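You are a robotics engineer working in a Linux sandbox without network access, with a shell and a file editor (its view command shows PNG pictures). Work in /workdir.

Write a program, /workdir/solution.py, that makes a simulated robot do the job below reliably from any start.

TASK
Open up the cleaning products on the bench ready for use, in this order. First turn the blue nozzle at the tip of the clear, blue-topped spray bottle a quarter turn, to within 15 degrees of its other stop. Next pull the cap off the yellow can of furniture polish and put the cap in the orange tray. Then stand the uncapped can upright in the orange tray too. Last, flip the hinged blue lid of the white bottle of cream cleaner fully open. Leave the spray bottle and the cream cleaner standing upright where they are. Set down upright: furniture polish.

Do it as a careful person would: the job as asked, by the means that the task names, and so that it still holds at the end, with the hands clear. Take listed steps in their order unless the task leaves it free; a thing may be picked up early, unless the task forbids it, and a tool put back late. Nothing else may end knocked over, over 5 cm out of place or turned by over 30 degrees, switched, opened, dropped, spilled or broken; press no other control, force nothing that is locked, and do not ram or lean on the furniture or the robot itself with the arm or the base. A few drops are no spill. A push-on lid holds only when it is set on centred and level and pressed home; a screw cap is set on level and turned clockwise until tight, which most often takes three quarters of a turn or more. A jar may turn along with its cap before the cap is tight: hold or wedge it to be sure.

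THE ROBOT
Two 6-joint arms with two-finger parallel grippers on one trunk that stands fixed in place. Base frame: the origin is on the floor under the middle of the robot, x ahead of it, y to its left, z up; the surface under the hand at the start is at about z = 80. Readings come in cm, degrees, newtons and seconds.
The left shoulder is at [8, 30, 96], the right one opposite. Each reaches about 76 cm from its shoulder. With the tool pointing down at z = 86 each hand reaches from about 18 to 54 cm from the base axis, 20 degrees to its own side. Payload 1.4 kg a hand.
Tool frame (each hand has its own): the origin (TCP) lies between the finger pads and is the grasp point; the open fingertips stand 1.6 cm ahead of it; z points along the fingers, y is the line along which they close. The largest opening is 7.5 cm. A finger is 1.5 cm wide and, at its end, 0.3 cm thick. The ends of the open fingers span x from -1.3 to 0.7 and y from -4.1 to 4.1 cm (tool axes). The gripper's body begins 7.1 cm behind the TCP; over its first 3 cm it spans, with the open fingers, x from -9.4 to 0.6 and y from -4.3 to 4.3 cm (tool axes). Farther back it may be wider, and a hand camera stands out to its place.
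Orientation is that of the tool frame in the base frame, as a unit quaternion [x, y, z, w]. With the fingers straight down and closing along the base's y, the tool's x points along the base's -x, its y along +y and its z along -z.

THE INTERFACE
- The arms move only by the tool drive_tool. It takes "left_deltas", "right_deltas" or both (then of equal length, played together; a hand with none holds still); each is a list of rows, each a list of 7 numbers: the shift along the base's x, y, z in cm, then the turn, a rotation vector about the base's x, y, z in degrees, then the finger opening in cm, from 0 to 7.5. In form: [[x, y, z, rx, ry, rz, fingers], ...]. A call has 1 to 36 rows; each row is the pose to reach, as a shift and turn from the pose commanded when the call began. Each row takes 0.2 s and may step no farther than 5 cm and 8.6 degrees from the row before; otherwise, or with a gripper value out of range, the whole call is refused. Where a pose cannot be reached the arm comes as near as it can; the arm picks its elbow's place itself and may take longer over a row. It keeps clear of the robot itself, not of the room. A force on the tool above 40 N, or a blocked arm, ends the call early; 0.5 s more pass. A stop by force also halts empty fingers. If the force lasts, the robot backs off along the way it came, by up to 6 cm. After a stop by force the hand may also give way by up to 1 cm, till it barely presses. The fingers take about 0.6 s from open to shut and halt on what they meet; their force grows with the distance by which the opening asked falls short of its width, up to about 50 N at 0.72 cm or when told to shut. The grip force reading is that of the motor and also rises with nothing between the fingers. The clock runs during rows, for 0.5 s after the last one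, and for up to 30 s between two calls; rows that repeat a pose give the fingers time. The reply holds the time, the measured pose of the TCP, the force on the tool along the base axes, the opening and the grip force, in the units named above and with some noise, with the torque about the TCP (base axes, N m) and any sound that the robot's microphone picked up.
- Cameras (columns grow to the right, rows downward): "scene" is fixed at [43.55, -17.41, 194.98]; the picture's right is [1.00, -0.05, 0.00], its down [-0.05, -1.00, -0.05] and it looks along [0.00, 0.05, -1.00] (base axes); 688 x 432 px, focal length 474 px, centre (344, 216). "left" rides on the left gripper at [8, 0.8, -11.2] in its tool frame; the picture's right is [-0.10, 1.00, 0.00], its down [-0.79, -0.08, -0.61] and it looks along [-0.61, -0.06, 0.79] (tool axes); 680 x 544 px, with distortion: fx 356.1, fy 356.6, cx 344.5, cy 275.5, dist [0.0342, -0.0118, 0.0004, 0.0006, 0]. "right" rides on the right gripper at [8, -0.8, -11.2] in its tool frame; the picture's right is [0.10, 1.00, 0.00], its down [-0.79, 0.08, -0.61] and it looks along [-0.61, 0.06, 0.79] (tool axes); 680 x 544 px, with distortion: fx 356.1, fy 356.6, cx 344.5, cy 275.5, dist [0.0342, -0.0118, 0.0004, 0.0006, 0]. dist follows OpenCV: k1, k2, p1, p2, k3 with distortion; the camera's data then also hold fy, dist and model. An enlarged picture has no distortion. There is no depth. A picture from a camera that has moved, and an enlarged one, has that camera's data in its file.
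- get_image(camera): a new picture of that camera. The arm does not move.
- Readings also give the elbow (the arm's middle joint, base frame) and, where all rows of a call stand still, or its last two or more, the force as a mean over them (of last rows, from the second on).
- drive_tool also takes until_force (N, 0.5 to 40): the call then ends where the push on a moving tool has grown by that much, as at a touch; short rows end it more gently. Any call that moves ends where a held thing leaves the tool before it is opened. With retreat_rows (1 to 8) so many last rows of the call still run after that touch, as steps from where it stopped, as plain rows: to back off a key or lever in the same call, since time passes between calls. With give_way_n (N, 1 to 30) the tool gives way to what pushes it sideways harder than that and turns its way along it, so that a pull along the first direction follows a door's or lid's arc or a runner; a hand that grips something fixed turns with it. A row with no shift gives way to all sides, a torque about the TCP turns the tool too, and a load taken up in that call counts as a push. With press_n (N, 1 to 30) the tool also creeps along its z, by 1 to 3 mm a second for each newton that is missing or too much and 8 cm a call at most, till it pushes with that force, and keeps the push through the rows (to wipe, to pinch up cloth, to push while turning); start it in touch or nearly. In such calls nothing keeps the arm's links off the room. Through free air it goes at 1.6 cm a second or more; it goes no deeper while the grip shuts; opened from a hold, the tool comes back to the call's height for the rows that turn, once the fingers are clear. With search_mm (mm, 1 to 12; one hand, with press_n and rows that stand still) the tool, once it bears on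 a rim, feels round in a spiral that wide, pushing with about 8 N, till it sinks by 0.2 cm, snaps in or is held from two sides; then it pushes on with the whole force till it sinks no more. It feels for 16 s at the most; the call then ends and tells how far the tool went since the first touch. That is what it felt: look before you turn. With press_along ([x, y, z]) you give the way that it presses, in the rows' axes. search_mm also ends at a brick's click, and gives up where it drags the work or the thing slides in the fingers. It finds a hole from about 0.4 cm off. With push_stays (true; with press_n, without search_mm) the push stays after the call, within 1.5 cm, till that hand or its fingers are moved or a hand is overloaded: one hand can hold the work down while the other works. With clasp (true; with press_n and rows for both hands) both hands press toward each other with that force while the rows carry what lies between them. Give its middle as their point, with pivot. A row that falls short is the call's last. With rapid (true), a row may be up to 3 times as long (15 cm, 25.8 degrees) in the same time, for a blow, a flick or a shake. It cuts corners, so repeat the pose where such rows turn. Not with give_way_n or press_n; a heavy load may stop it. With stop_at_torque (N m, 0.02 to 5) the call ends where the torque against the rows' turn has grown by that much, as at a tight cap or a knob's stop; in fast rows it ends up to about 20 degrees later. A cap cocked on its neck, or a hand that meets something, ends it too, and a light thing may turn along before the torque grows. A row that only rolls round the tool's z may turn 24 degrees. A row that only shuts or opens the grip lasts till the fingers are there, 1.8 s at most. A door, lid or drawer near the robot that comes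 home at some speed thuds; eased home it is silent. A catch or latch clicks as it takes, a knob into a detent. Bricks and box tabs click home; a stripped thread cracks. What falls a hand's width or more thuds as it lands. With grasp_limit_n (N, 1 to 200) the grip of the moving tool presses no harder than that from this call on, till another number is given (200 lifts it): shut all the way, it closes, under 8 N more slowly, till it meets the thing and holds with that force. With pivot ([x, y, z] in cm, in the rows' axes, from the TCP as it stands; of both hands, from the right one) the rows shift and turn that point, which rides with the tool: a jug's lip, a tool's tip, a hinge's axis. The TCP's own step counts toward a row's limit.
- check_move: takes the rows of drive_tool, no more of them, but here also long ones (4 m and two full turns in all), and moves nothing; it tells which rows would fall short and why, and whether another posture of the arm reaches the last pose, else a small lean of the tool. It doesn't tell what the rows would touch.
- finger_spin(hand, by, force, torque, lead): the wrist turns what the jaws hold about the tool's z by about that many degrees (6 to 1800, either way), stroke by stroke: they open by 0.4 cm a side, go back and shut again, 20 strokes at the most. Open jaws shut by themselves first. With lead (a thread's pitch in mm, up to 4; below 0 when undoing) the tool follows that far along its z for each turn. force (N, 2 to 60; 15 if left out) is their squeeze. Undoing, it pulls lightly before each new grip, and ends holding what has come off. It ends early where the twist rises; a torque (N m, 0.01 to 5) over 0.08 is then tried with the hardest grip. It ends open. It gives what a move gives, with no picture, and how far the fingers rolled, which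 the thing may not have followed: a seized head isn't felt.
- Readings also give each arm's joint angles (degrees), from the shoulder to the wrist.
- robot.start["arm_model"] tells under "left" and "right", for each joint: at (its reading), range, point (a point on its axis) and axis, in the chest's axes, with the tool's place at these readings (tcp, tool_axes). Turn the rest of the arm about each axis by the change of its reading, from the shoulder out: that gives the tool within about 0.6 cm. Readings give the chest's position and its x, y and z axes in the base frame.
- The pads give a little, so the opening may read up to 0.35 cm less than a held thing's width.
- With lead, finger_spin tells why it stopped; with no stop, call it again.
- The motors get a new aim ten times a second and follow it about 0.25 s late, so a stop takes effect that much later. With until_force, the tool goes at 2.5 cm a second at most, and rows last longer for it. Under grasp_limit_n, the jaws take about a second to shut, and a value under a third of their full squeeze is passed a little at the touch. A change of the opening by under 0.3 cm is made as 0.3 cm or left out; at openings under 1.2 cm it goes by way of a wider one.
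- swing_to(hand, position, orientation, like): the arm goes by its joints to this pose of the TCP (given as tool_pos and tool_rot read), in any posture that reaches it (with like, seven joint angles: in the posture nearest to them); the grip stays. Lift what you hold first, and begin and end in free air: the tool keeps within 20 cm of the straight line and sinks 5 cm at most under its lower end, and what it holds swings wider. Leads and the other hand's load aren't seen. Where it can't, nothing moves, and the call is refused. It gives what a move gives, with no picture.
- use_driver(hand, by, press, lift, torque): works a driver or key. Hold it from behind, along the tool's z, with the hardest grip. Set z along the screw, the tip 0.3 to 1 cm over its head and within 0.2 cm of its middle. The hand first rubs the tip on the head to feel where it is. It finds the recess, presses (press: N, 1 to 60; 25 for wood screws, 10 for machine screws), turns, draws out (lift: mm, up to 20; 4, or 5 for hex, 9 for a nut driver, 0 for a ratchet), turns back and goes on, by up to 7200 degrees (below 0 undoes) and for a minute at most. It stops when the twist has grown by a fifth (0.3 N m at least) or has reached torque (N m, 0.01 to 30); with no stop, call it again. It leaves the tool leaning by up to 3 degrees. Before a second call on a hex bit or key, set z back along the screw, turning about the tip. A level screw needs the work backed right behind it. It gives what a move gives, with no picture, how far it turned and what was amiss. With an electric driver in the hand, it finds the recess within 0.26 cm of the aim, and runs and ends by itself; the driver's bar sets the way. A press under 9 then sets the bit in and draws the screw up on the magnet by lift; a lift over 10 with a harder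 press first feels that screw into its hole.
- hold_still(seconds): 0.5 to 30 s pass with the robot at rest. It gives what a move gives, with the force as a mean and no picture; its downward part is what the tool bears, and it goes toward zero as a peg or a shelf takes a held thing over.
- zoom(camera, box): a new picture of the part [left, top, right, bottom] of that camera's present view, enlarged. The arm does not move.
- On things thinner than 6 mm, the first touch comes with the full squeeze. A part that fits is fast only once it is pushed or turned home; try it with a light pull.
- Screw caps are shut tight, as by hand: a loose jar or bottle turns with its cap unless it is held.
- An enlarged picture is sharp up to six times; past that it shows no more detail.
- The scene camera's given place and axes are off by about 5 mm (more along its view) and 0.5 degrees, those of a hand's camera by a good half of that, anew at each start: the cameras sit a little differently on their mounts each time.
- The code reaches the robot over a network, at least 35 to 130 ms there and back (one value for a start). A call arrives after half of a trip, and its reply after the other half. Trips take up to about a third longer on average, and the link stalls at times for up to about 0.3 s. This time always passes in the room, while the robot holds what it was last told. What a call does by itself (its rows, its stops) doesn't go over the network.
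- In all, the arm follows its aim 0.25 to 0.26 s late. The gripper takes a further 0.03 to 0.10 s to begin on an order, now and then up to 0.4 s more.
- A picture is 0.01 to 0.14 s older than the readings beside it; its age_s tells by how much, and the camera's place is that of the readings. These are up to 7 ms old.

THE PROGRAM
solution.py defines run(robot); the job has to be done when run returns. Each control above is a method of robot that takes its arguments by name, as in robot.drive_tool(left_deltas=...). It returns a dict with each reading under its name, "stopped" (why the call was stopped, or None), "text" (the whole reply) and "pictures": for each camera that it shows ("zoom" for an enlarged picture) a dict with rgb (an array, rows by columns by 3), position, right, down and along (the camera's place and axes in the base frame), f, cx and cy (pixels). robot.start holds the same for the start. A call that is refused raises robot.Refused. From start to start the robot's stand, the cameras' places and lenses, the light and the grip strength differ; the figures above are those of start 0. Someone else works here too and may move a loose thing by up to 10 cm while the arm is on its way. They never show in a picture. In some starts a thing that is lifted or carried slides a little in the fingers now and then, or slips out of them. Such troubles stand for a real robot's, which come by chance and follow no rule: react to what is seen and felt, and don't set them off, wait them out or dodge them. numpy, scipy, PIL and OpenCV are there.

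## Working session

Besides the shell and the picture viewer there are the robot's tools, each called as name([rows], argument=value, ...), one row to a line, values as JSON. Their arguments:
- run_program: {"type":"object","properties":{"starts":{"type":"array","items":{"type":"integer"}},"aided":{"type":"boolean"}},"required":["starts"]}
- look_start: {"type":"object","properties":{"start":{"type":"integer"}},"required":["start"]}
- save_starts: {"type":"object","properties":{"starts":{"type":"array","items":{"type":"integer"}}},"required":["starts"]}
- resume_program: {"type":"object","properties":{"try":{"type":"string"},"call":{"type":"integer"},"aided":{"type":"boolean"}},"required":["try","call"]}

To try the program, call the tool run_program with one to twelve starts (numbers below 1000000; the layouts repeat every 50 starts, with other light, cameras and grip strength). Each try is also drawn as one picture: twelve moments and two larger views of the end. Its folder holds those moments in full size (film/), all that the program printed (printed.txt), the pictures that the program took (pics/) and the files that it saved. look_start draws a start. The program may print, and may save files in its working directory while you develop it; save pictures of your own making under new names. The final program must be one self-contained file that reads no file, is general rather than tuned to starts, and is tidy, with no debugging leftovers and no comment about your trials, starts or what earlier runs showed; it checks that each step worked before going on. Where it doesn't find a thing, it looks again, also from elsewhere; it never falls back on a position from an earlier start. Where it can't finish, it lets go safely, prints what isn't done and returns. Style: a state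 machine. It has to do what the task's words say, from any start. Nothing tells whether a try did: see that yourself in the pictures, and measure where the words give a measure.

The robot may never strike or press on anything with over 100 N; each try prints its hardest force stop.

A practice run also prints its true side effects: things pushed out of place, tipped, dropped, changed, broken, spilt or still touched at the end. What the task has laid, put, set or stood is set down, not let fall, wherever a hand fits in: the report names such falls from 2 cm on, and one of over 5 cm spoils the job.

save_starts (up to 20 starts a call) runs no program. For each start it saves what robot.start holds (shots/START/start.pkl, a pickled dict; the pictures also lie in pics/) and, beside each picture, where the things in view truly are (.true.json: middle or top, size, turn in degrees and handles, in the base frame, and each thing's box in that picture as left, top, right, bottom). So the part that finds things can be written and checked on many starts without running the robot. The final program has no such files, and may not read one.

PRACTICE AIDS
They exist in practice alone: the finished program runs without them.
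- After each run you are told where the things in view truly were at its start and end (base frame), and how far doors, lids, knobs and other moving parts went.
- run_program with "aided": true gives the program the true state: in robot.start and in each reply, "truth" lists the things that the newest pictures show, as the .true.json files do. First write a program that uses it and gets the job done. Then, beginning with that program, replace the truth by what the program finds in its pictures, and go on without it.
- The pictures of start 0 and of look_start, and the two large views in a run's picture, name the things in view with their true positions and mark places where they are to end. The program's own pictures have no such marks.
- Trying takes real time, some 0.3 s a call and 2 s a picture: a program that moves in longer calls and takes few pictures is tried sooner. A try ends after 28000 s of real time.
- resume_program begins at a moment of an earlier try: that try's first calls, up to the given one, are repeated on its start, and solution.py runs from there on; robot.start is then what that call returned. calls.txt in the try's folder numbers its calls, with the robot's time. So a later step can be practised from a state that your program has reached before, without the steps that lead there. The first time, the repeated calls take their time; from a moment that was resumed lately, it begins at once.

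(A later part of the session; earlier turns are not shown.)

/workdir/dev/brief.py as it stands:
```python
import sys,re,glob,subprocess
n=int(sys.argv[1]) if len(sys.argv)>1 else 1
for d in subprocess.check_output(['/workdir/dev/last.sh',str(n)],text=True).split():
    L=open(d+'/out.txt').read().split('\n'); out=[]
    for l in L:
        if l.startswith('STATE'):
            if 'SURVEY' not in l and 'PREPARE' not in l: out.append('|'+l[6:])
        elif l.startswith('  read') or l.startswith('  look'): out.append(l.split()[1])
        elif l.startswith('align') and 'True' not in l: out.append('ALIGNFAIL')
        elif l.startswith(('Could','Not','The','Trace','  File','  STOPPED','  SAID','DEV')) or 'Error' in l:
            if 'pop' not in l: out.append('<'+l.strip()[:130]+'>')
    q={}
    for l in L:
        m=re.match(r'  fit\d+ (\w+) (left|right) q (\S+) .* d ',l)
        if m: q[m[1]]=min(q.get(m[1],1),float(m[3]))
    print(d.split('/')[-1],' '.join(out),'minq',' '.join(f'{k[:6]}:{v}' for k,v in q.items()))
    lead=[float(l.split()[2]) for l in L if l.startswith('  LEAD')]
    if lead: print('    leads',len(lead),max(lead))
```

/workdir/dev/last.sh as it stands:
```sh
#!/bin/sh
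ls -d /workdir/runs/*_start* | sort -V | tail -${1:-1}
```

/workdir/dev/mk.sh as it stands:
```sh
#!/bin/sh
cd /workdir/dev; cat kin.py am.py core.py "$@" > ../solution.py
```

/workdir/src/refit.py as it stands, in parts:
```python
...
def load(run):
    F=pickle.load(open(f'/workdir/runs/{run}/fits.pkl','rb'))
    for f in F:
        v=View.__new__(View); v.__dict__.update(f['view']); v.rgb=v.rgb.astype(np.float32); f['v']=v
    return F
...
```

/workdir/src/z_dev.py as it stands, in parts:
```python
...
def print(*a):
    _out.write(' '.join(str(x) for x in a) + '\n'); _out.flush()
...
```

run_program(starts=[316,359,409], aided=true)

```text
start 316: the program ran to its end; ended at 389 s after 351 calls; force stops 0; side effects: none; picture: runs/036_start316/film.png
truly, at the start (base frame, cm): blue nozzle middle [65.0, -9.6, 106.4], turned to 0.0 degrees (shut 0.0, open 90.0); furniture polish can middle [52.0, 1.0, 89.7], turned -90.0 degrees; tray top [58.0, 20.0, 80.4], turned 0.0 degrees; cream cleaner flip lid middle [62.0, -39.0, 101.0], turned to -0.0 degrees (shut 0.0, open 150.0); plastic tray middle [58.0, 20.0, 82.6], turned 0.0 degrees; cream cleaner middle [62.0, -39.0, 90.3], turned -90.0 degrees; checked cloth middle [63.4, 21.0, 80.7], its own corners [[69.6, 27.7, 80.9], [69.2, 28.0, 81.0], [69.4, 26.2, 81.3], [68.9, 26.1, 81.3]], 26% lying open; blue-topped spray bottle middle [65.0, -15.0, 90.7], turned -90.0 degrees; lid middle [52.0, 1.0, 99.0], turned -90.0 degrees; spray head middle [65.0, -14.8, 94.1], turned -90.0 degrees; blue trigger middle [65.0, -9.5, 102.8], turned to -0.0 degrees (shut 0.0, open 30.0); top drawer middle [69.0, 37.0, 68.6], slid to 0.0 (shut 0.0, open 47.5); second drawer middle [69.0, 37.0,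 56.4], slid to 0.0 (shut 0.0, open 47.5)
truly, at the end (base frame, cm): blue nozzle middle [65.2, -9.3, 106.4], turned to 90.0 degrees (shut 0.0, open 90.0); furniture polish can middle [52.0, 16.2, 90.1], turned -70.0 degrees; tray top [58.0, 20.0, 80.4], turned 0.0 degrees; cream cleaner flip lid middle [64.1, -39.0, 101.4], turned to 150.0 degrees (shut 0.0, open 150.0); cream cleaner middle [60.2, -39.0, 90.3], turned -90.0 degrees; lid middle [52.8, 25.1, 83.0], turned -109.0 degrees; spray head middle [65.0, -14.4, 94.1], turned -91.0 degrees
truly, parts that move: blue nozzle turns from 0 (shut) to 90 (open) degrees: 0 at the start, 0 to 90 on the way, 90 at the end; cream cleaner flip lid turns from 0 (shut) to 150 (open) degrees: -0 at the start, -0 to 150 on the way, 150 at the end; blue trigger turns from 0 (shut) to 30 (open) degrees: -0 at the start, -0 to -0 on the way, -0 at the end; top drawer slides from 0 (shut) to 475 (open) mm: 0 at the start, 0 to 0 on the way, 0 at the end; second drawer slides from 0 (shut) to 475 (open) mm: 0 at the start, 0 to 0 on the way, 0 at the end; third drawer slides from 0 (shut) to 475 (open) mm: 0 at the start, 0 to 0 on the way, 0 at the end; kitchen cleaner trigger turns from 0 (shut) to 20 (open) degrees: -0 at the start, -0 to -0 on the way, -0 at the end

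start 359: the program ran to its end; ended at 272 s after 277 calls; force stops 0; side effects: none; picture: runs/036_start359/film.png
truly, at the start (base frame, cm): blue nozzle middle [55.0, 0.4, 106.4], turned to 0.0 degrees (shut 0.0, open 90.0); furniture polish can middle [42.0, 11.0, 89.7], turned -90.0 degrees; tray top [48.0, 30.0, 80.4], turned 0.0 degrees; cream cleaner flip lid middle [52.0, -29.0, 101.0], turned to -0.0 degrees (shut 0.0, open 150.0); plastic tray middle [48.0, 30.0, 82.6], turned 0.0 degrees; checked cloth middle [53.4, 31.0, 80.7], its own corners [[59.6, 37.7, 80.9], [59.2, 38.0, 81.0], [59.4, 36.2, 81.3], [58.9, 36.1, 81.3]], 26% lying open; cream cleaner middle [52.0, -29.0, 90.3], turned -90.0 degrees; lid middle [42.0, 11.0, 99.0], turned -90.0 degrees; blue-topped spray bottle middle [55.0, -5.0, 90.7], turned -90.0 degrees; blue trigger middle [55.0, 0.5, 102.8], turned to -0.0 degrees (shut 0.0, open 30.0); spray head middle [55.0, -4.8, 94.1], turned -90.0 degrees
truly, at the end (base frame, cm): blue nozzle middle [55.5, 0.9, 106.4], turned to 87.8 degrees (shut 0.0, open 90.0); furniture polish can middle [41.4, 25.8, 90.1], turned -91.0 degrees; tray top [48.4, 30.0, 80.4], turned 0.0 degrees; cream cleaner flip lid middle [55.8, -29.0, 101.4], turned to 147.9 degrees (shut 0.0, open 150.0); cream cleaner middle [51.9, -29.0, 90.3], turned -90.0 degrees; lid middle [42.3, 32.8, 83.0], turned -56.0 degrees; plastic tray middle [48.4, 30.0, 82.6], turned 0.0 degrees; checked cloth middle [53.8, 31.0, 80.7], its own corners [[60.0, 37.7, 80.9], [59.6, 37.9, 81.0], [59.9, 36.2, 81.3], [59.3, 36.0, 81.3]], 27% lying open; spray head middle [55.2, -4.2, 94.1], turned -93.0 degrees
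truly, parts that move: blue nozzle turns from 0 (shut) to 90 (open) degrees: 0 at the start, 0 to 87.8 on the way, 87.8 at the end; cream cleaner flip lid turns from 0 (shut) to 150 (open) degrees: -0 at the start, -0 to 147.9 on the way, 147.9 at the end; blue trigger turns from 0 (shut) to 30 (open) degrees: -0 at the start, -0 to -0 on the way, -0 at the end

start 409: the program ran to its end; ended at 285 s after 276 calls; force stops 0; side effects: none; picture: runs/036_start409/film.png
truly, at the start (base frame, cm): blue nozzle middle [55.0, 0.4, 106.4], turned to 0.0 degrees (shut 0.0, open 90.0); furniture polish can middle [42.0, 11.0, 89.7], turned -90.0 degrees; tray top [48.0, 30.0, 80.4], turned 0.0 degrees; cream cleaner flip lid middle [52.0, -29.0, 101.0], turned to -0.0 degrees (shut 0.0, open 150.0); plastic tray middle [48.0, 30.0, 82.6], turned 0.0 degrees; checked cloth middle [53.4, 31.0, 80.7], its own corners [[59.6, 37.7, 80.9], [59.2, 38.0, 81.0], [59.4, 36.2, 81.3], [58.9, 36.1, 81.3]], 26% lying open; cream cleaner middle [52.0, -29.0, 90.3], turned -90.0 degrees; lid middle [42.0, 11.0, 99.0], turned -90.0 degrees; blue-topped spray bottle middle [55.0, -5.0, 90.7], turned -90.0 degrees; blue trigger middle [55.0, 0.5, 102.8], turned to -0.0 degrees (shut 0.0, open 30.0); spray head middle [55.0, -4.8, 94.1], turned -90.0 degrees; measuring jug middle [82.5, 25.0, 87.2], turned 110.0 degrees
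truly, at the end (base frame, cm): blue nozzle middle [55.8, 0.6, 106.4], turned to 90.0 degrees (shut 0.0, open 90.0); furniture polish can middle [43.0, 25.1, 90.1], turned -90.0 degrees; tray top [48.4, 29.9, 80.4], turned 0.0 degrees; cream cleaner flip lid middle [55.0, -29.0, 101.4], turned to 150.0 degrees (shut 0.0, open 150.0); cream cleaner middle [51.1, -29.0, 90.3], turned -90.0 degrees; lid middle [42.6, 32.0, 83.0], turned -70.0 degrees; plastic tray middle [48.4, 29.9, 82.6], turned 0.0 degrees; checked cloth middle [53.8, 30.9, 80.7], its own corners [[60.0, 37.6, 80.9], [59.6, 37.9, 81.0], [59.9, 36.1, 81.3], [59.4, 36.0, 81.3]], 26% lying open
truly, parts that move: blue nozzle turns from 0 (shut) to 90 (open) degrees: 0 at the start, 0 to 90 on the way, 90 at the end; cream cleaner flip lid turns from 0 (shut) to 150 (open) degrees: -0 at the start, -0 to 150 on the way, 150 at the end; blue trigger turns from 0 (shut) to 30 (open) degrees: -0 at the start, -0 to -0 on the way, -0 at the end
```

```bash
cd /workdir; python3 dev/brief.py 3 | cut -c1-700
```

```text
036_start316 |NOZZLE 0.1(0.0) <Could not turn the spray bottle's nozzle: the right arm does not reach that far.> |RECOVER |NOZZLE 0.1(0.0) 27.3(28.7) 69.5(68.1) 82.4(80.8) 90.7(90.0) |UNCAP |STOW_CAP |STOW_CAN |LID 2.9 <Could not flip the cream cleaner's lid open: the lid stands at 3 degrees.> |RECOVER |LID 108.4 149.7 minq SPRAY:0.86 CAPPED:0.74 CAP:0.7 OPEN_C:0.6 FLIP_T:0.69
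036_start359 |NOZZLE -0.3(0.0) 38.3(37.6) 74.2(74.0) 84.4(87.8) |UNCAP |STOW_CAP |STOW_CAN <STOPPED stopped in row 4 (right hand): the arm was blocked; the commanded pose is now the measured one> <Could not stand the can upright in the tray: a move was stopped: stopped in row 4 (right hand): the arm was blocked; the commanded> |RECOVER |STOW_CAN <STOPPED stopped in row 4 (right hand): the arm was blocked; the commanded pose is now the measured one> <Could not stand the can upright in the tray: a move was stopped: stopped in row 4 (right hand): the arm was blocked; the commanded> |RECOVER |STOW_CAN |LID 97.6 148.7 minq SPRAY:0.93 CAPPED:0.67 CAP:0.8 OPEN_C:0.62 FLIP_T:0.74
    leads 1 3.01
036_start409 |NOZZLE -1.4(0.0) 36.6(37.1) 74.4(74.0) 78.0(76.7) 89.9(90.0) |UNCAP |STOW_CAP |STOW_CAN |LID <SAID ['right hand out of reach, approached as far as the arm can: row 29 (row 29: joint 3 at its end (1 is at the shoulder); short> 98.1 150.7 minq SPRAY:0.79 CAPPED:0.64 CAP:0.86 OPEN_C:0.57 FLIP_T:0.73
```

```bash
cd /workdir; sed -n '/STATE STOW_CAN/,/STATE LID/p' runs/036_start359/out.txt | grep -v " scene \|STATE SURVEY\|^   T$" | cut -c1-125 | head -34; awk 'NR>196 && NR<235' runs/036_start359/calls.txt | tr '\n' ';'; python3 - <<'E'
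import pickle,numpy as np
Z=np.array([[*s['left_tool_pos'],*s['right_tool_pos']] for s in (pickle.load(open(f'/workdir/shots/{n}/start.pkl','rb')) for n in range(50))])
print(Z.mean(0).round(2),Z.std(0).round(2),Z.min(0),Z.max(0))
E
```

```text
STATE STOW_CAN
  fit44 OPEN_CAN right q 0.65 [42.06 10.58 99.22  0.76  0.29  0.02  0.  ] d [ 0.05 -0.11 -0.13  0.49  0.38  0.02  0.  ]
  check_hold [42.1 10.6 99.2  0.8  0.3  0.   0. ]
  settle 2 [-0.12  0.03 -0.27]
  fit45 OPEN_CAN right q 0.65 [ 41.94  10.46 106.31   1.27  -0.02  -0.01   0.  ] d [ 0.05 -0.09 -0.06  0.03  0.05 -0.01  0.  
  check_hold [ 41.9  10.5 106.3   1.3  -0.    0.    0. ]
   T can=[41.7, 11.1, 96.7]/0
  plan_landing (array([41.57874293, 25.50065951, 80.4       ]), 75)
  STOPPED stopped in row 4 (right hand): the arm was blocked; the commanded pose is now the measured one
Could not stand the can upright in the tray: a move was stopped: stopped in row 4 (right hand): the arm was blocked; the comm
STATE RECOVER
   T can=[40.8, 25.3, 94.5]/6
STATE STOW_CAN
  fit50 OPEN_CAN right q 0.63 [ 41.55  25.54 104.27  -3.44   2.95   0.01   0.  ] d [-0.04  0.02  0.01  0.14 -0.04  0.01  0.  
  check_hold [ 41.5  25.5 104.3  -3.4   2.9   0.    0. ]
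  LEAD right 3.01
  STOPPED stopped in row 4 (right hand): the arm was blocked; the commanded pose is now the measured one
Could not stand the can upright in the tray: a move was stopped: stopped in row 4 (right hand): the arm was blocked; the comm
STATE RECOVER
   T can=[40.0, 24.9, 94.5]/9
STATE STOW_CAN
  fit55 OPEN_CAN right q 0.67 [ 41.24  25.53 104.19  -6.1    5.21  -0.02   0.  ] d [-0.03 -0.01 -0.05  0.04 -0.04 -0.02  0.  
  check_hold [ 41.2  25.5 104.2  -6.1   5.2   0.    0. ]
  settle 1 [ 0.02 -0.   -0.52]
  fit56 OPEN_CAN right q 0.67 [ 41.28  25.56 106.24  -6.47   5.23  -0.01   0.  ] d [ 0.02 -0.01 -0.04 -0.06  0.05 -0.01  0.  
  check_hold [ 41.3  25.6 106.2  -6.5   5.2   0.    0. ]
   T can=[40.1, 24.9, 96.5]/10
  plan_landing (array([41.5735374 , 25.50896814, 80.4       ]), 75)
  settle 1 [-0.02 -0.02 -0.16]
  fit57 OPEN_CAN right q 0.62 [ 41.57  25.48 106.51  -0.02   0.05   0.05   0.  ] d [ 0.01 -0.05  0.07  0.26 -0.03  0.05  0.  
  check_hold [ 41.6  25.5 106.5  -0.    0.1   0.    0. ]
   T can=[41.3, 25.8, 96.7]/2
  settle 1 [0.02 0.   0.25]
  fit58 OPEN_CAN right q 0.65 [ 41.55  25.5  101.17   0.49  -0.16  -0.     0.  ] d [-0.03  0.04  0.02  0.16 -0.07 -0.    0.  
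197 191.9 s get_image;198 191.9 s get_image;199 192.0 s zoom;200 192.9 s zoom;201 193.4 s zoom;202 193.6 s zoom;203 193.8 s get_image;204 193.9 s zoom;205 194.2 s get_image;206 196.0 s drive_tool;207 196.0 s zoom;208 196.4 s get_image;209 196.4 s get_image;210 198.7 s drive_tool;211 198.7 s get_image;212 200.2 s drive_tool;213 200.3 s zoom;214 200.6 s get_image;215 203.0 s drive_tool;216 203.1 s zoom;217 203.4 s get_image;218 204.8 s drive_tool;219 206.6 s drive_tool;220 208.4 s drive_tool;221 210.2 s drive_tool;222 211.3 s drive_tool;223 213.1 s drive_tool;224 215.6 s drive_tool;225 215.7 s get_image;226 215.7 s zoom;227 216.0 s get_image;228 216.1 s get_image;229 223.8 s drive_tool;230 223.8 s get_image;231 223.9 s get_image;232 224.0 s zoom;233 224.9 s zoom;234 225.7 s zoom;[ 39.74  30.08  88.62  38.82 -30.01  88.48] [0.13 0.15 0.14 2.72 0.17 0.06] [ 39.37  29.67  88.4   30.57 -30.34  88.36] [ 39.97  30.43  89.27  39.96 -29.7   88.6 ]
```

```bash
cd /workdir/src; wc -l *.py; cat mk.sh; cat a_geo.py b_vis.py
```

```text
   159 a_geo.py
   218 b_vis.py
    96 c_things.py
   256 d_arm.py
    34 e1.py
     2 e2.py
   124 e3.py
    85 e4.py
   234 e_bench.py
     4 ed.py
   382 f_job.py
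   272 f_job_dbg.py
   130 g_main.py
     9 off.py
    16 refit.py
    12 t1.py
    33 t10.py
    21 t11.py
    15 t12.py
    10 t13.py
    10 t2.py
    33 t3.py
    25 t4.py
    18 t5.py
    29 t6.py
     8 t7.py
    21 t8.py
    13 t9.py
    11 x0.py
    32 x1.py
    23 x2.py
     8 x3.py
    37 x4.py
     4 x5.py
    26 x6.py
    87 z_dev.py
  2497 total
#!/bin/sh
cd /workdir/src; cat a_geo.py b_vis.py c_things.py d_arm.py e_bench.py "$@" > ../solution.py; python3 -m pyflakes ../solution.py 2>/dev/null; python3 -m py_compile ../solution.py
"""Open a spray bottle's nozzle, a can of polish and a cream cleaner's flip lid.

Things are found in the scene camera and measured again with the camera of the hand that
works on them, by fitting their outlines. Each measurement also calibrates that arm's joints.
Lengths are in cm, angles in degrees and forces in newtons, all in the base frame.
"""
import collections
import contextlib
import enum
import itertools

import cv2
import numpy as np
from scipy.linalg import block_diag
from scipy.optimize import least_squares
from scipy.spatial import ConvexHull
from scipy.spatial.distance import cdist
from scipy.spatial.transform import Rotation

BENCH = 80.0
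UP = np.array([0.0, 0.0, 1.0])


class Trouble(Exception):
    """A step did not go as planned."""


# ---------------------------------------------------------------- geometry

def turn(vector):
    """Rotation matrix of a rotation vector."""
    return Rotation.from_rotvec(np.array(vector, float), degrees=True).as_matrix()


def turn_of(matrix):
    """Rotation vector of a rotation matrix."""
    return Rotation.from_matrix(matrix).as_rotvec(degrees=True)


def unit(vector):
    return np.asarray(vector, float) / np.linalg.norm(vector)


def bearing(vector):
    return np.degrees(np.arctan2(vector[1], vector[0]))


def tilt(start, end):
    """Rotation vector of the least turn from one direction to another."""
    across = np.cross(start, end)
    size = np.linalg.norm(across)
    return across / max(size, 1e-9) * np.degrees(np.arctan2(size, np.dot(start, end)))


def tool(yaw, pitch, roll=0.0):
    """Tool axes for fingers that point toward yaw and pitch below level; at roll 0 the jaws are level."""
    return turn([0, 0, yaw]) @ turn([0, 90 + pitch, 0]) @ turn([0, 0, roll])


def ring(radius, z, count=48):
    angles = np.arange(count) * 2 * np.pi / count
    return np.c_[radius * np.cos(angles), radius * np.sin(angles), np.full(count, z)]


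def lathe(*profile):
    return np.vstack([ring(radius, z) for radius, z in profile])


def block(xs, ys, zs):
    return np.array(list(itertools.product(xs, ys, zs)), float)


def slab(profile, half_width):
    return np.array([[x, y, z] for x, z in profile for y in (-half_width, half_width)], float)


def rounded(half_x, half_y, corner, z):
    """Outline of a level rectangle with round corners."""
    arc = ring(corner, z, 16) @ turn([0, 0, 11.25]).T
    return arc + np.sign(arc) * [half_x - corner, half_y - corner, 0]


def beads(*knots):
    """Overlapping spheres (x, y, z, radius) along a chain of such spheres."""
    knots = np.array(knots, float)
    runs = [np.linspace(a, b, 2 + int(np.linalg.norm((b - a)[:3]) / max(0.6, 0.4 * (a[3] + b[3]))))
            for a, b in zip(knots, knots[1:])]
    return np.vstack(runs or [knots])


def moved(spheres, position, axes):
    return np.c_[spheres[:, :3] @ axes.T + position, spheres[:, 3]]


def gap(first, second):
    """Least distance between two sets of spheres."""
    return (cdist(first[:, :3], second[:, :3]) - first[:, 3:] - second[:, 3]).min()


def choose(options, rate, plenty):
    """Of (bonus, option) pairs, the option with the best sum of bonus and rate; None if no rate is over 1."""
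    top, choice = -np.inf, None
    for bonus, option in sorted(options, key=lambda pair: -pair[0]):
        if bonus + plenty <= top:
            break
        value = min(plenty, rate(option))
        if value > 1 and bonus + value > top:
            top, choice = bonus + value, option
    return choice


class Chain:
    """Kinematics of one arm."""
    BENT_ELBOW = 22.0

    def __init__(self, model, chest):
        self.used = [i for i, axis in enumerate(model['axis']) if np.linalg.norm(axis) > 0.5]
        self.at = np.array(model['at'])[self.used]
        self.low, self.high = np.array(model['range'])[self.used].T
        self.low[2] = self.BENT_ELBOW
        self.points = np.array(model['point'])[self.used] + chest
        self.axes = np.array([unit(model['axis'][i]) for i in self.used])
        self.tcp = np.array(model['tcp']) + chest
        self.tool_axes = Rotation.from_matrix(np.array(model['tool_axes']).T).as_matrix()

    def links(self, joints):
        """Tool position, tool axes, and a point on and the direction of each joint's axis."""
        axes, shift, points, directions = np.eye(3), np.zeros(3), [], []
        for point, axis, step in zip(self.points, self.axes, turn(self.axes * (joints - self.at)[:, None])):
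            points.append(axes @ point + shift)
            directions.append(axes @ axis)
            shift = shift + axes @ (point - step @ point)
            axes = axes @ step
        return axes @ self.tcp + shift, axes @ self.tool_axes, np.array(points), np.array(directions)

    def pose(self, joints):
        return self.links(joints)[:2]

    def jacobian(self, joints, point=None):
        """Shift of a point that rides with the tool, and the tool's turn, per degree of each joint."""
        tcp, _, points, directions = self.links(joints)
        return np.vstack([np.radians(np.cross(directions, (tcp if point is None else point) - points)).T, directions.T])

    def solve(self, position, axes, joints):
        """Joint angles for a pose, from a first guess, and by how much they miss it."""
        weights = np.array([1, 1, 1, 0.35, 0.35, 0.35])
        for _ in range(30):
            now, now_axes = self.pose(joints)
            error = np.r_[position - now, turn_of(axes @ now_axes.T)] * weights
            if np.linalg.norm(error) < 0.005:
                break
            slope = self.jacobian(joints) * weights[:, None]
            step = np.linalg.solve(slope.T @ slope + 1.5e-4 * np.eye(6), slope.T @ error)
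            joints = np.clip(joints + step * min(1, 25 / np.abs(step).max()), self.low - 8, self.high + 8)
        return joints, np.linalg.norm(error)

    def margin(self, joints):
        return min((joints - self.low).min(), (self.high - joints).min())


# ---------------------------------------------------------------- pictures

def colour_gains(rgb):
    """Factors that take out a camera's colour cast, given that most of the room is grey."""
    pixels = rgb.reshape(-1, 3).astype(np.float32)
    grey = np.median(pixels[np.ptp(pixels, axis=1) < 0.45 * pixels.max(1)], axis=0)
    return grey.mean() / grey


class View:
    """A picture with its camera's place, and the solids known to stand in front of things."""

    def __init__(self, picture, gains=1.0):
        self.rgb = cv2.GaussianBlur(picture['rgb'].astype(np.float32) * gains, (0, 0), 1.0)
        self.axes = np.array([picture['right'], picture['down'], picture['along']], float)
        self.origin = np.array(picture['position'], float)
        self.focal = np.array([picture['f'], picture.get('fy', picture['f'])], float)
        self.centre = np.array([picture['cx'], picture['cy']], float)
        self.size = np.array(self.rgb.shape[1::-1], float)
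        self.screens = []

    def carry(self, old, new):
        """Move the camera along with a frame that goes from one pose to another."""
        change = new[1] @ old[1].T
        self.origin = new[0] + change @ (self.origin - old[0])
        self.axes = self.axes @ change.T
        return self

    def pixel(self, points):
        local = (np.asarray(points) - self.origin) @ self.axes.T
        return self.centre + self.focal * local[..., :2] / np.maximum(local[..., 2:], 1.0)

    def ray(self, pixels):
        flat = (np.asarray(pixels, float) - self.centre) / self.focal
        return np.concatenate([flat, np.ones(flat.shape[:-1] + (1,))], -1) @ self.axes

    def depth(self, point):
        return (point - self.origin) @ self.axes[2]

    def scale(self, point):
        return self.focal[0] / self.depth(point)

    def at_height(self, pixels, z):
        rays = self.ray(pixels)
        return self.origin + rays * (z - self.origin[2]) / rays[..., 2:]

    def box(self, points, spare):
        """Zoom box that shows these points, with so many cm to spare around them."""
        pixels = self.pixel(points)
        low, high = pixels.min(0), pixels.max(0)
        half = (high - low) / 2 + spare * self.scale(np.mean(points, 0))
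        half = self.size * np.clip((half / self.size).max(), 1 / 12, 1 / 2)
        middle = np.clip((low + high) / 2, half, self.size - half)
        return [int(edge) for edge in (*(middle - half), *(middle + half))]

    def shows(self, points):
        """The share of the box around these points that lies in the picture."""
        pixels = self.pixel(points)
        return np.prod(np.ptp(np.clip(pixels, 0, self.size), axis=0) / np.ptp(pixels, axis=0))

    def tint(self, colour):
        """How strongly each pixel shows a colour, and where it does so clearly."""
        r, g, b = self.rgb.transpose(2, 0, 1)
        if colour == 'blue':
            score = b - g
            return score, (score > 0.16 * b + 4) & (b > 1.15 * r)
        if colour == 'yellow':
            score = 1.5 * np.maximum(np.minimum(g, r) - b - 0.24 * np.abs(r - b), 0)
            return score, (score > 0.16 * r + 4) & (g < 1.05 * r)
        score = r - (g + b) / 2
        return score, (score > 0.42 * r + 6) & (g < 0.56 * r)


def patches(mask, least):
    """Pixel coordinates of each connected patch of a mask, largest first."""
    _, labels, stats, _ = cv2.connectedComponentsWithStats(mask.astype(np.uint8))
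    order = 1 + np.argsort(-stats[1:, cv2.CC_STAT_AREA])
    return [np.argwhere(labels == k)[:, ::-1] + 0.5 for k in order if stats[k, cv2.CC_STAT_AREA] >= least]


def pierces(solid, eye, points, reach):
    """Which sight lines meet a convex solid before reach times their way to the points."""
    planes = ConvexHull(solid).equations
    slopes = (points - eye) @ planes[:, :3].T
    shares = -(planes[:, :3] @ eye + planes[:, 3]) / np.where(np.abs(slopes) < 1e-9, 1e-9, slopes)
    enter = np.where(slopes < 0, shares, -np.inf).max(1)
    leave = np.where(slopes < 0, np.inf, shares).min(1)
    return (enter < leave) & (leave > 0) & (enter < reach)


def find_edges(layers, pixels, normals, span):
    """Offset along each normal to where the first layer falls or the others change, and that edge's strength."""
    steps = np.arange(-span - 3, span + 4, dtype=np.float32)
    probes = (pixels[:, None] - 0.5 + normals[:, None] * steps[:, None]).astype(np.float32)
    profile = cv2.remap(layers, probes[..., 0], probes[..., 1], cv2.INTER_LINEAR, borderMode=cv2.BORDER_REPLICATE)
    change, steps = profile[:, :-2] - profile[:, 2:], steps[1:-1]
    drop = np.maximum(change[..., 0], 0) + np.linalg.norm(change[..., 1:], axis=2)
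    near = (drop * np.exp(-0.5 * (steps / span) ** 2))[:, 2:-2].argmax(1)[:, None] + np.arange(5)
    weights = np.take_along_axis(drop, near, 1) ** 2 + 1e-6
    return (weights * steps[near]).sum(1) / weights.sum(1), np.sqrt(weights.max(1))


class Shape:
    """A thing's coloured convex parts and the uncoloured ones that may cover them.

    A state is (x, y, z, lean about x, lean about y, yaw, angle of the moving part).
    """

    def __init__(self, colour, parts, covers=(), moving=(), hinge=((0, 0, 0), (0, 0, 1)),
                 seams=(), plain=0.0, habit=0.0, reach=0.5, enough=0.6):
        self.colour, self.parts, self.covers, self.moving = colour, list(parts), list(covers), list(moving)
        self.pivot, self.axis = np.array(hinge, float)
        self.seams = seams      # the parts whose outline also shows where they lie before another
        self.plain = plain      # how much edges of any colour count
        self.habit = habit      # how much a degree of yaw counts against a fit, where little shows which way it faces
        self.reach = reach      # how far from the outline edges are first looked for
        self.enough = enough    # the share of the outline that has to fit

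    @staticmethod
    def axes(state):
        return turn([state[3], state[4], 0]) @ turn([0, 0, state[5]])

    def placed(self, state):
        """The parts and the covers in the base frame."""
        axes, swing = self.axes(state), turn(self.axis * state[6])
        parts = [(part - self.pivot) @ swing.T + self.pivot for part in self.moving] + self.parts
        return [p @ axes.T + state[:3] for p in parts], [c @ axes.T + state[:3] for c in self.covers]

    def points(self, state):
        return np.vstack(self.placed(state)[0])

    def contour(self, view, state):
        """Samples of the visible outline: the two vertices each lies between, its share, its normal."""
        parts, covers = self.placed(state)
        samples, base = [], 0
        for k, part in enumerate(parts):
            corners = view.pixel(part)
            a = ConvexHull(corners).vertices
            b = np.roll(a, -1)
            sides = corners[b] - corners[a]
            lengths = np.linalg.norm(sides, axis=1)
            ends = np.r_[0, np.cumsum(lengths)]
            along = np.arange(2, ends[-1], max(4, ends[-1] / 300))
            i = np.searchsorted(ends, along) - 1
            shares = ((along - ends[i]) / lengths[i])[:, None]
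            normals = sides[i, ::-1] * [1, -1] / lengths[i, None]
            spots = part[a[i]] + shares * (part[b[i]] - part[a[i]])
            pixels, outward = view.pixel(spots), 0.08 * normals @ view.axes[:2]
            seen = ((pixels > 4) & (pixels < view.size - 4)).all(1)
            for other in parts[:k] + parts[k + 1:]:
                seen &= ~pierces(other, view.origin, spots + outward, 1 if k in self.seams else np.inf)
            for other in covers + view.screens:
                seen &= ~pierces(other, view.origin, spots - outward, 1)
            samples.append(np.c_[base + a[i], base + b[i], shares, normals][seen])
            base += len(part)
        samples = np.vstack(samples)
        return samples[:, 0].astype(int), samples[:, 1].astype(int), samples[:, 2:3], samples[:, 3:]

    def search(self, view, guesses, radius):
        """Slide each guess's silhouette over its colour; the match, the state there and the guess, best first."""
        shrink = min(1.0, 10 / view.scale(guesses[0][:3]))
        mask = view.tint(self.colour)[1].astype(np.float32)
        image = cv2.resize(mask, None, fx=shrink, fy=shrink, interpolation=cv2.INTER_AREA)
        found = []
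        for guess in guesses:
            outlines = [view.pixel(part) * shrink for part in self.placed(guess)[0]]
            low, high = np.floor(np.vstack(outlines).min(0)) - 6, np.ceil(np.vstack(outlines).max(0)) + 6
            inside = np.zeros((high - low).astype(int)[::-1], np.uint8)
            for outline in outlines:
                cv2.fillConvexPoly(inside, cv2.convexHull(((outline - low - 0.5) * 16).astype(np.int32)), 1, shift=4)
            rim = cv2.dilate(inside, np.ones((9, 9))) - inside
            pattern = (inside / inside.sum() - 0.8 * rim / rim.sum()).astype(np.float32)
            pad = max(pattern.shape)
            match = cv2.matchTemplate(np.pad(image, pad), pattern, cv2.TM_CCORR)
            shifts = (np.indices(match.shape)[::-1].transpose(1, 2, 0) - pad - low) / shrink
            match = match - 0.15 * (shifts ** 2).sum(2) / (radius * view.scale(guess[:3])) ** 2
            best = np.unravel_index(match.argmax(), match.shape)
            place = view.origin + view.ray(view.pixel(guess[:3]) + shifts[best]) * view.depth(guess[:3])
            found.append((match[best], np.r_[place, guess[3:]], guess))
        return sorted(found, key=lambda item: -item[0])

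    def refine(self, view, state, prior, spread):
        """Pull the outline onto the picture's edges: the state, the share that fits, its covariance."""
        stiffness = np.diag(1 / np.asarray(spread, float) ** 2)
        layers = np.dstack([view.tint(self.colour)[0], self.plain * view.rgb]).astype(np.float32)
        for reach in np.geomspace(self.reach, 0.09, 7):
            a, b, shares, normals = self.contour(view, state)
            if len(a) < 20 or view.depth(state[:3]) < 6:
                return state, 0.0, None

            def pixels(trial):
                points = self.points(trial)
                return view.pixel(points[a] + shares * (points[b] - points[a]))

            now, span = pixels(state), max(3, int(reach * view.scale(state[:3])))
            offsets, strength = find_edges(layers, now, normals, span)
            trust = np.minimum(1, strength / max(4.0, np.median(strength))) ** 2
            slope = np.array([((pixels(state + e) - now) * normals).sum(1) * 100 for e in np.eye(7) * 0.01]).T
            step = np.zeros(7)
            for width in (1, 0.6, 0.4, 0.3, 0.25):
                weights = trust / (1 + ((offsets - slope @ step) / (width * span)) ** 2) ** 2 / span ** 2
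                information = slope.T @ (slope * weights[:, None]) + stiffness
                step = np.linalg.solve(information, slope.T @ (weights * offsets) + stiffness @ (prior - state))
            state = state + step
        misses = (offsets - slope @ step) / max(1.2, 0.05 * view.scale(state[:3]))
        return state, np.mean(np.exp(-0.5 * misses ** 2) * (trust > 0.1)), np.linalg.inv(information)

    def fit(self, view, guesses, radius, spread, prior=None):
        """The fits that grow out of these guesses, best first; spread is the doubt about the prior, else about each guess."""
        found = self.search(view, guesses, radius)[:14 if prior is None else 4]
        starts = [(state, guess if prior is None else prior) for _, state, guess in found]
        if prior is not None or len(guesses) == 1:
            middle = guesses[0] if prior is None else prior
            shifts = np.vstack([np.zeros(3), ring(self.reach, 0, 6 * (prior is None)) @ view.axes])
            starts += [(middle + np.r_[shift, np.zeros(4)], middle) for shift in shifts]
        return sorted((self.refine(view, *start, spread) for start in starts),
                      key=lambda fit: self.habit * abs(fit[0][5]) - fit[1])
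```

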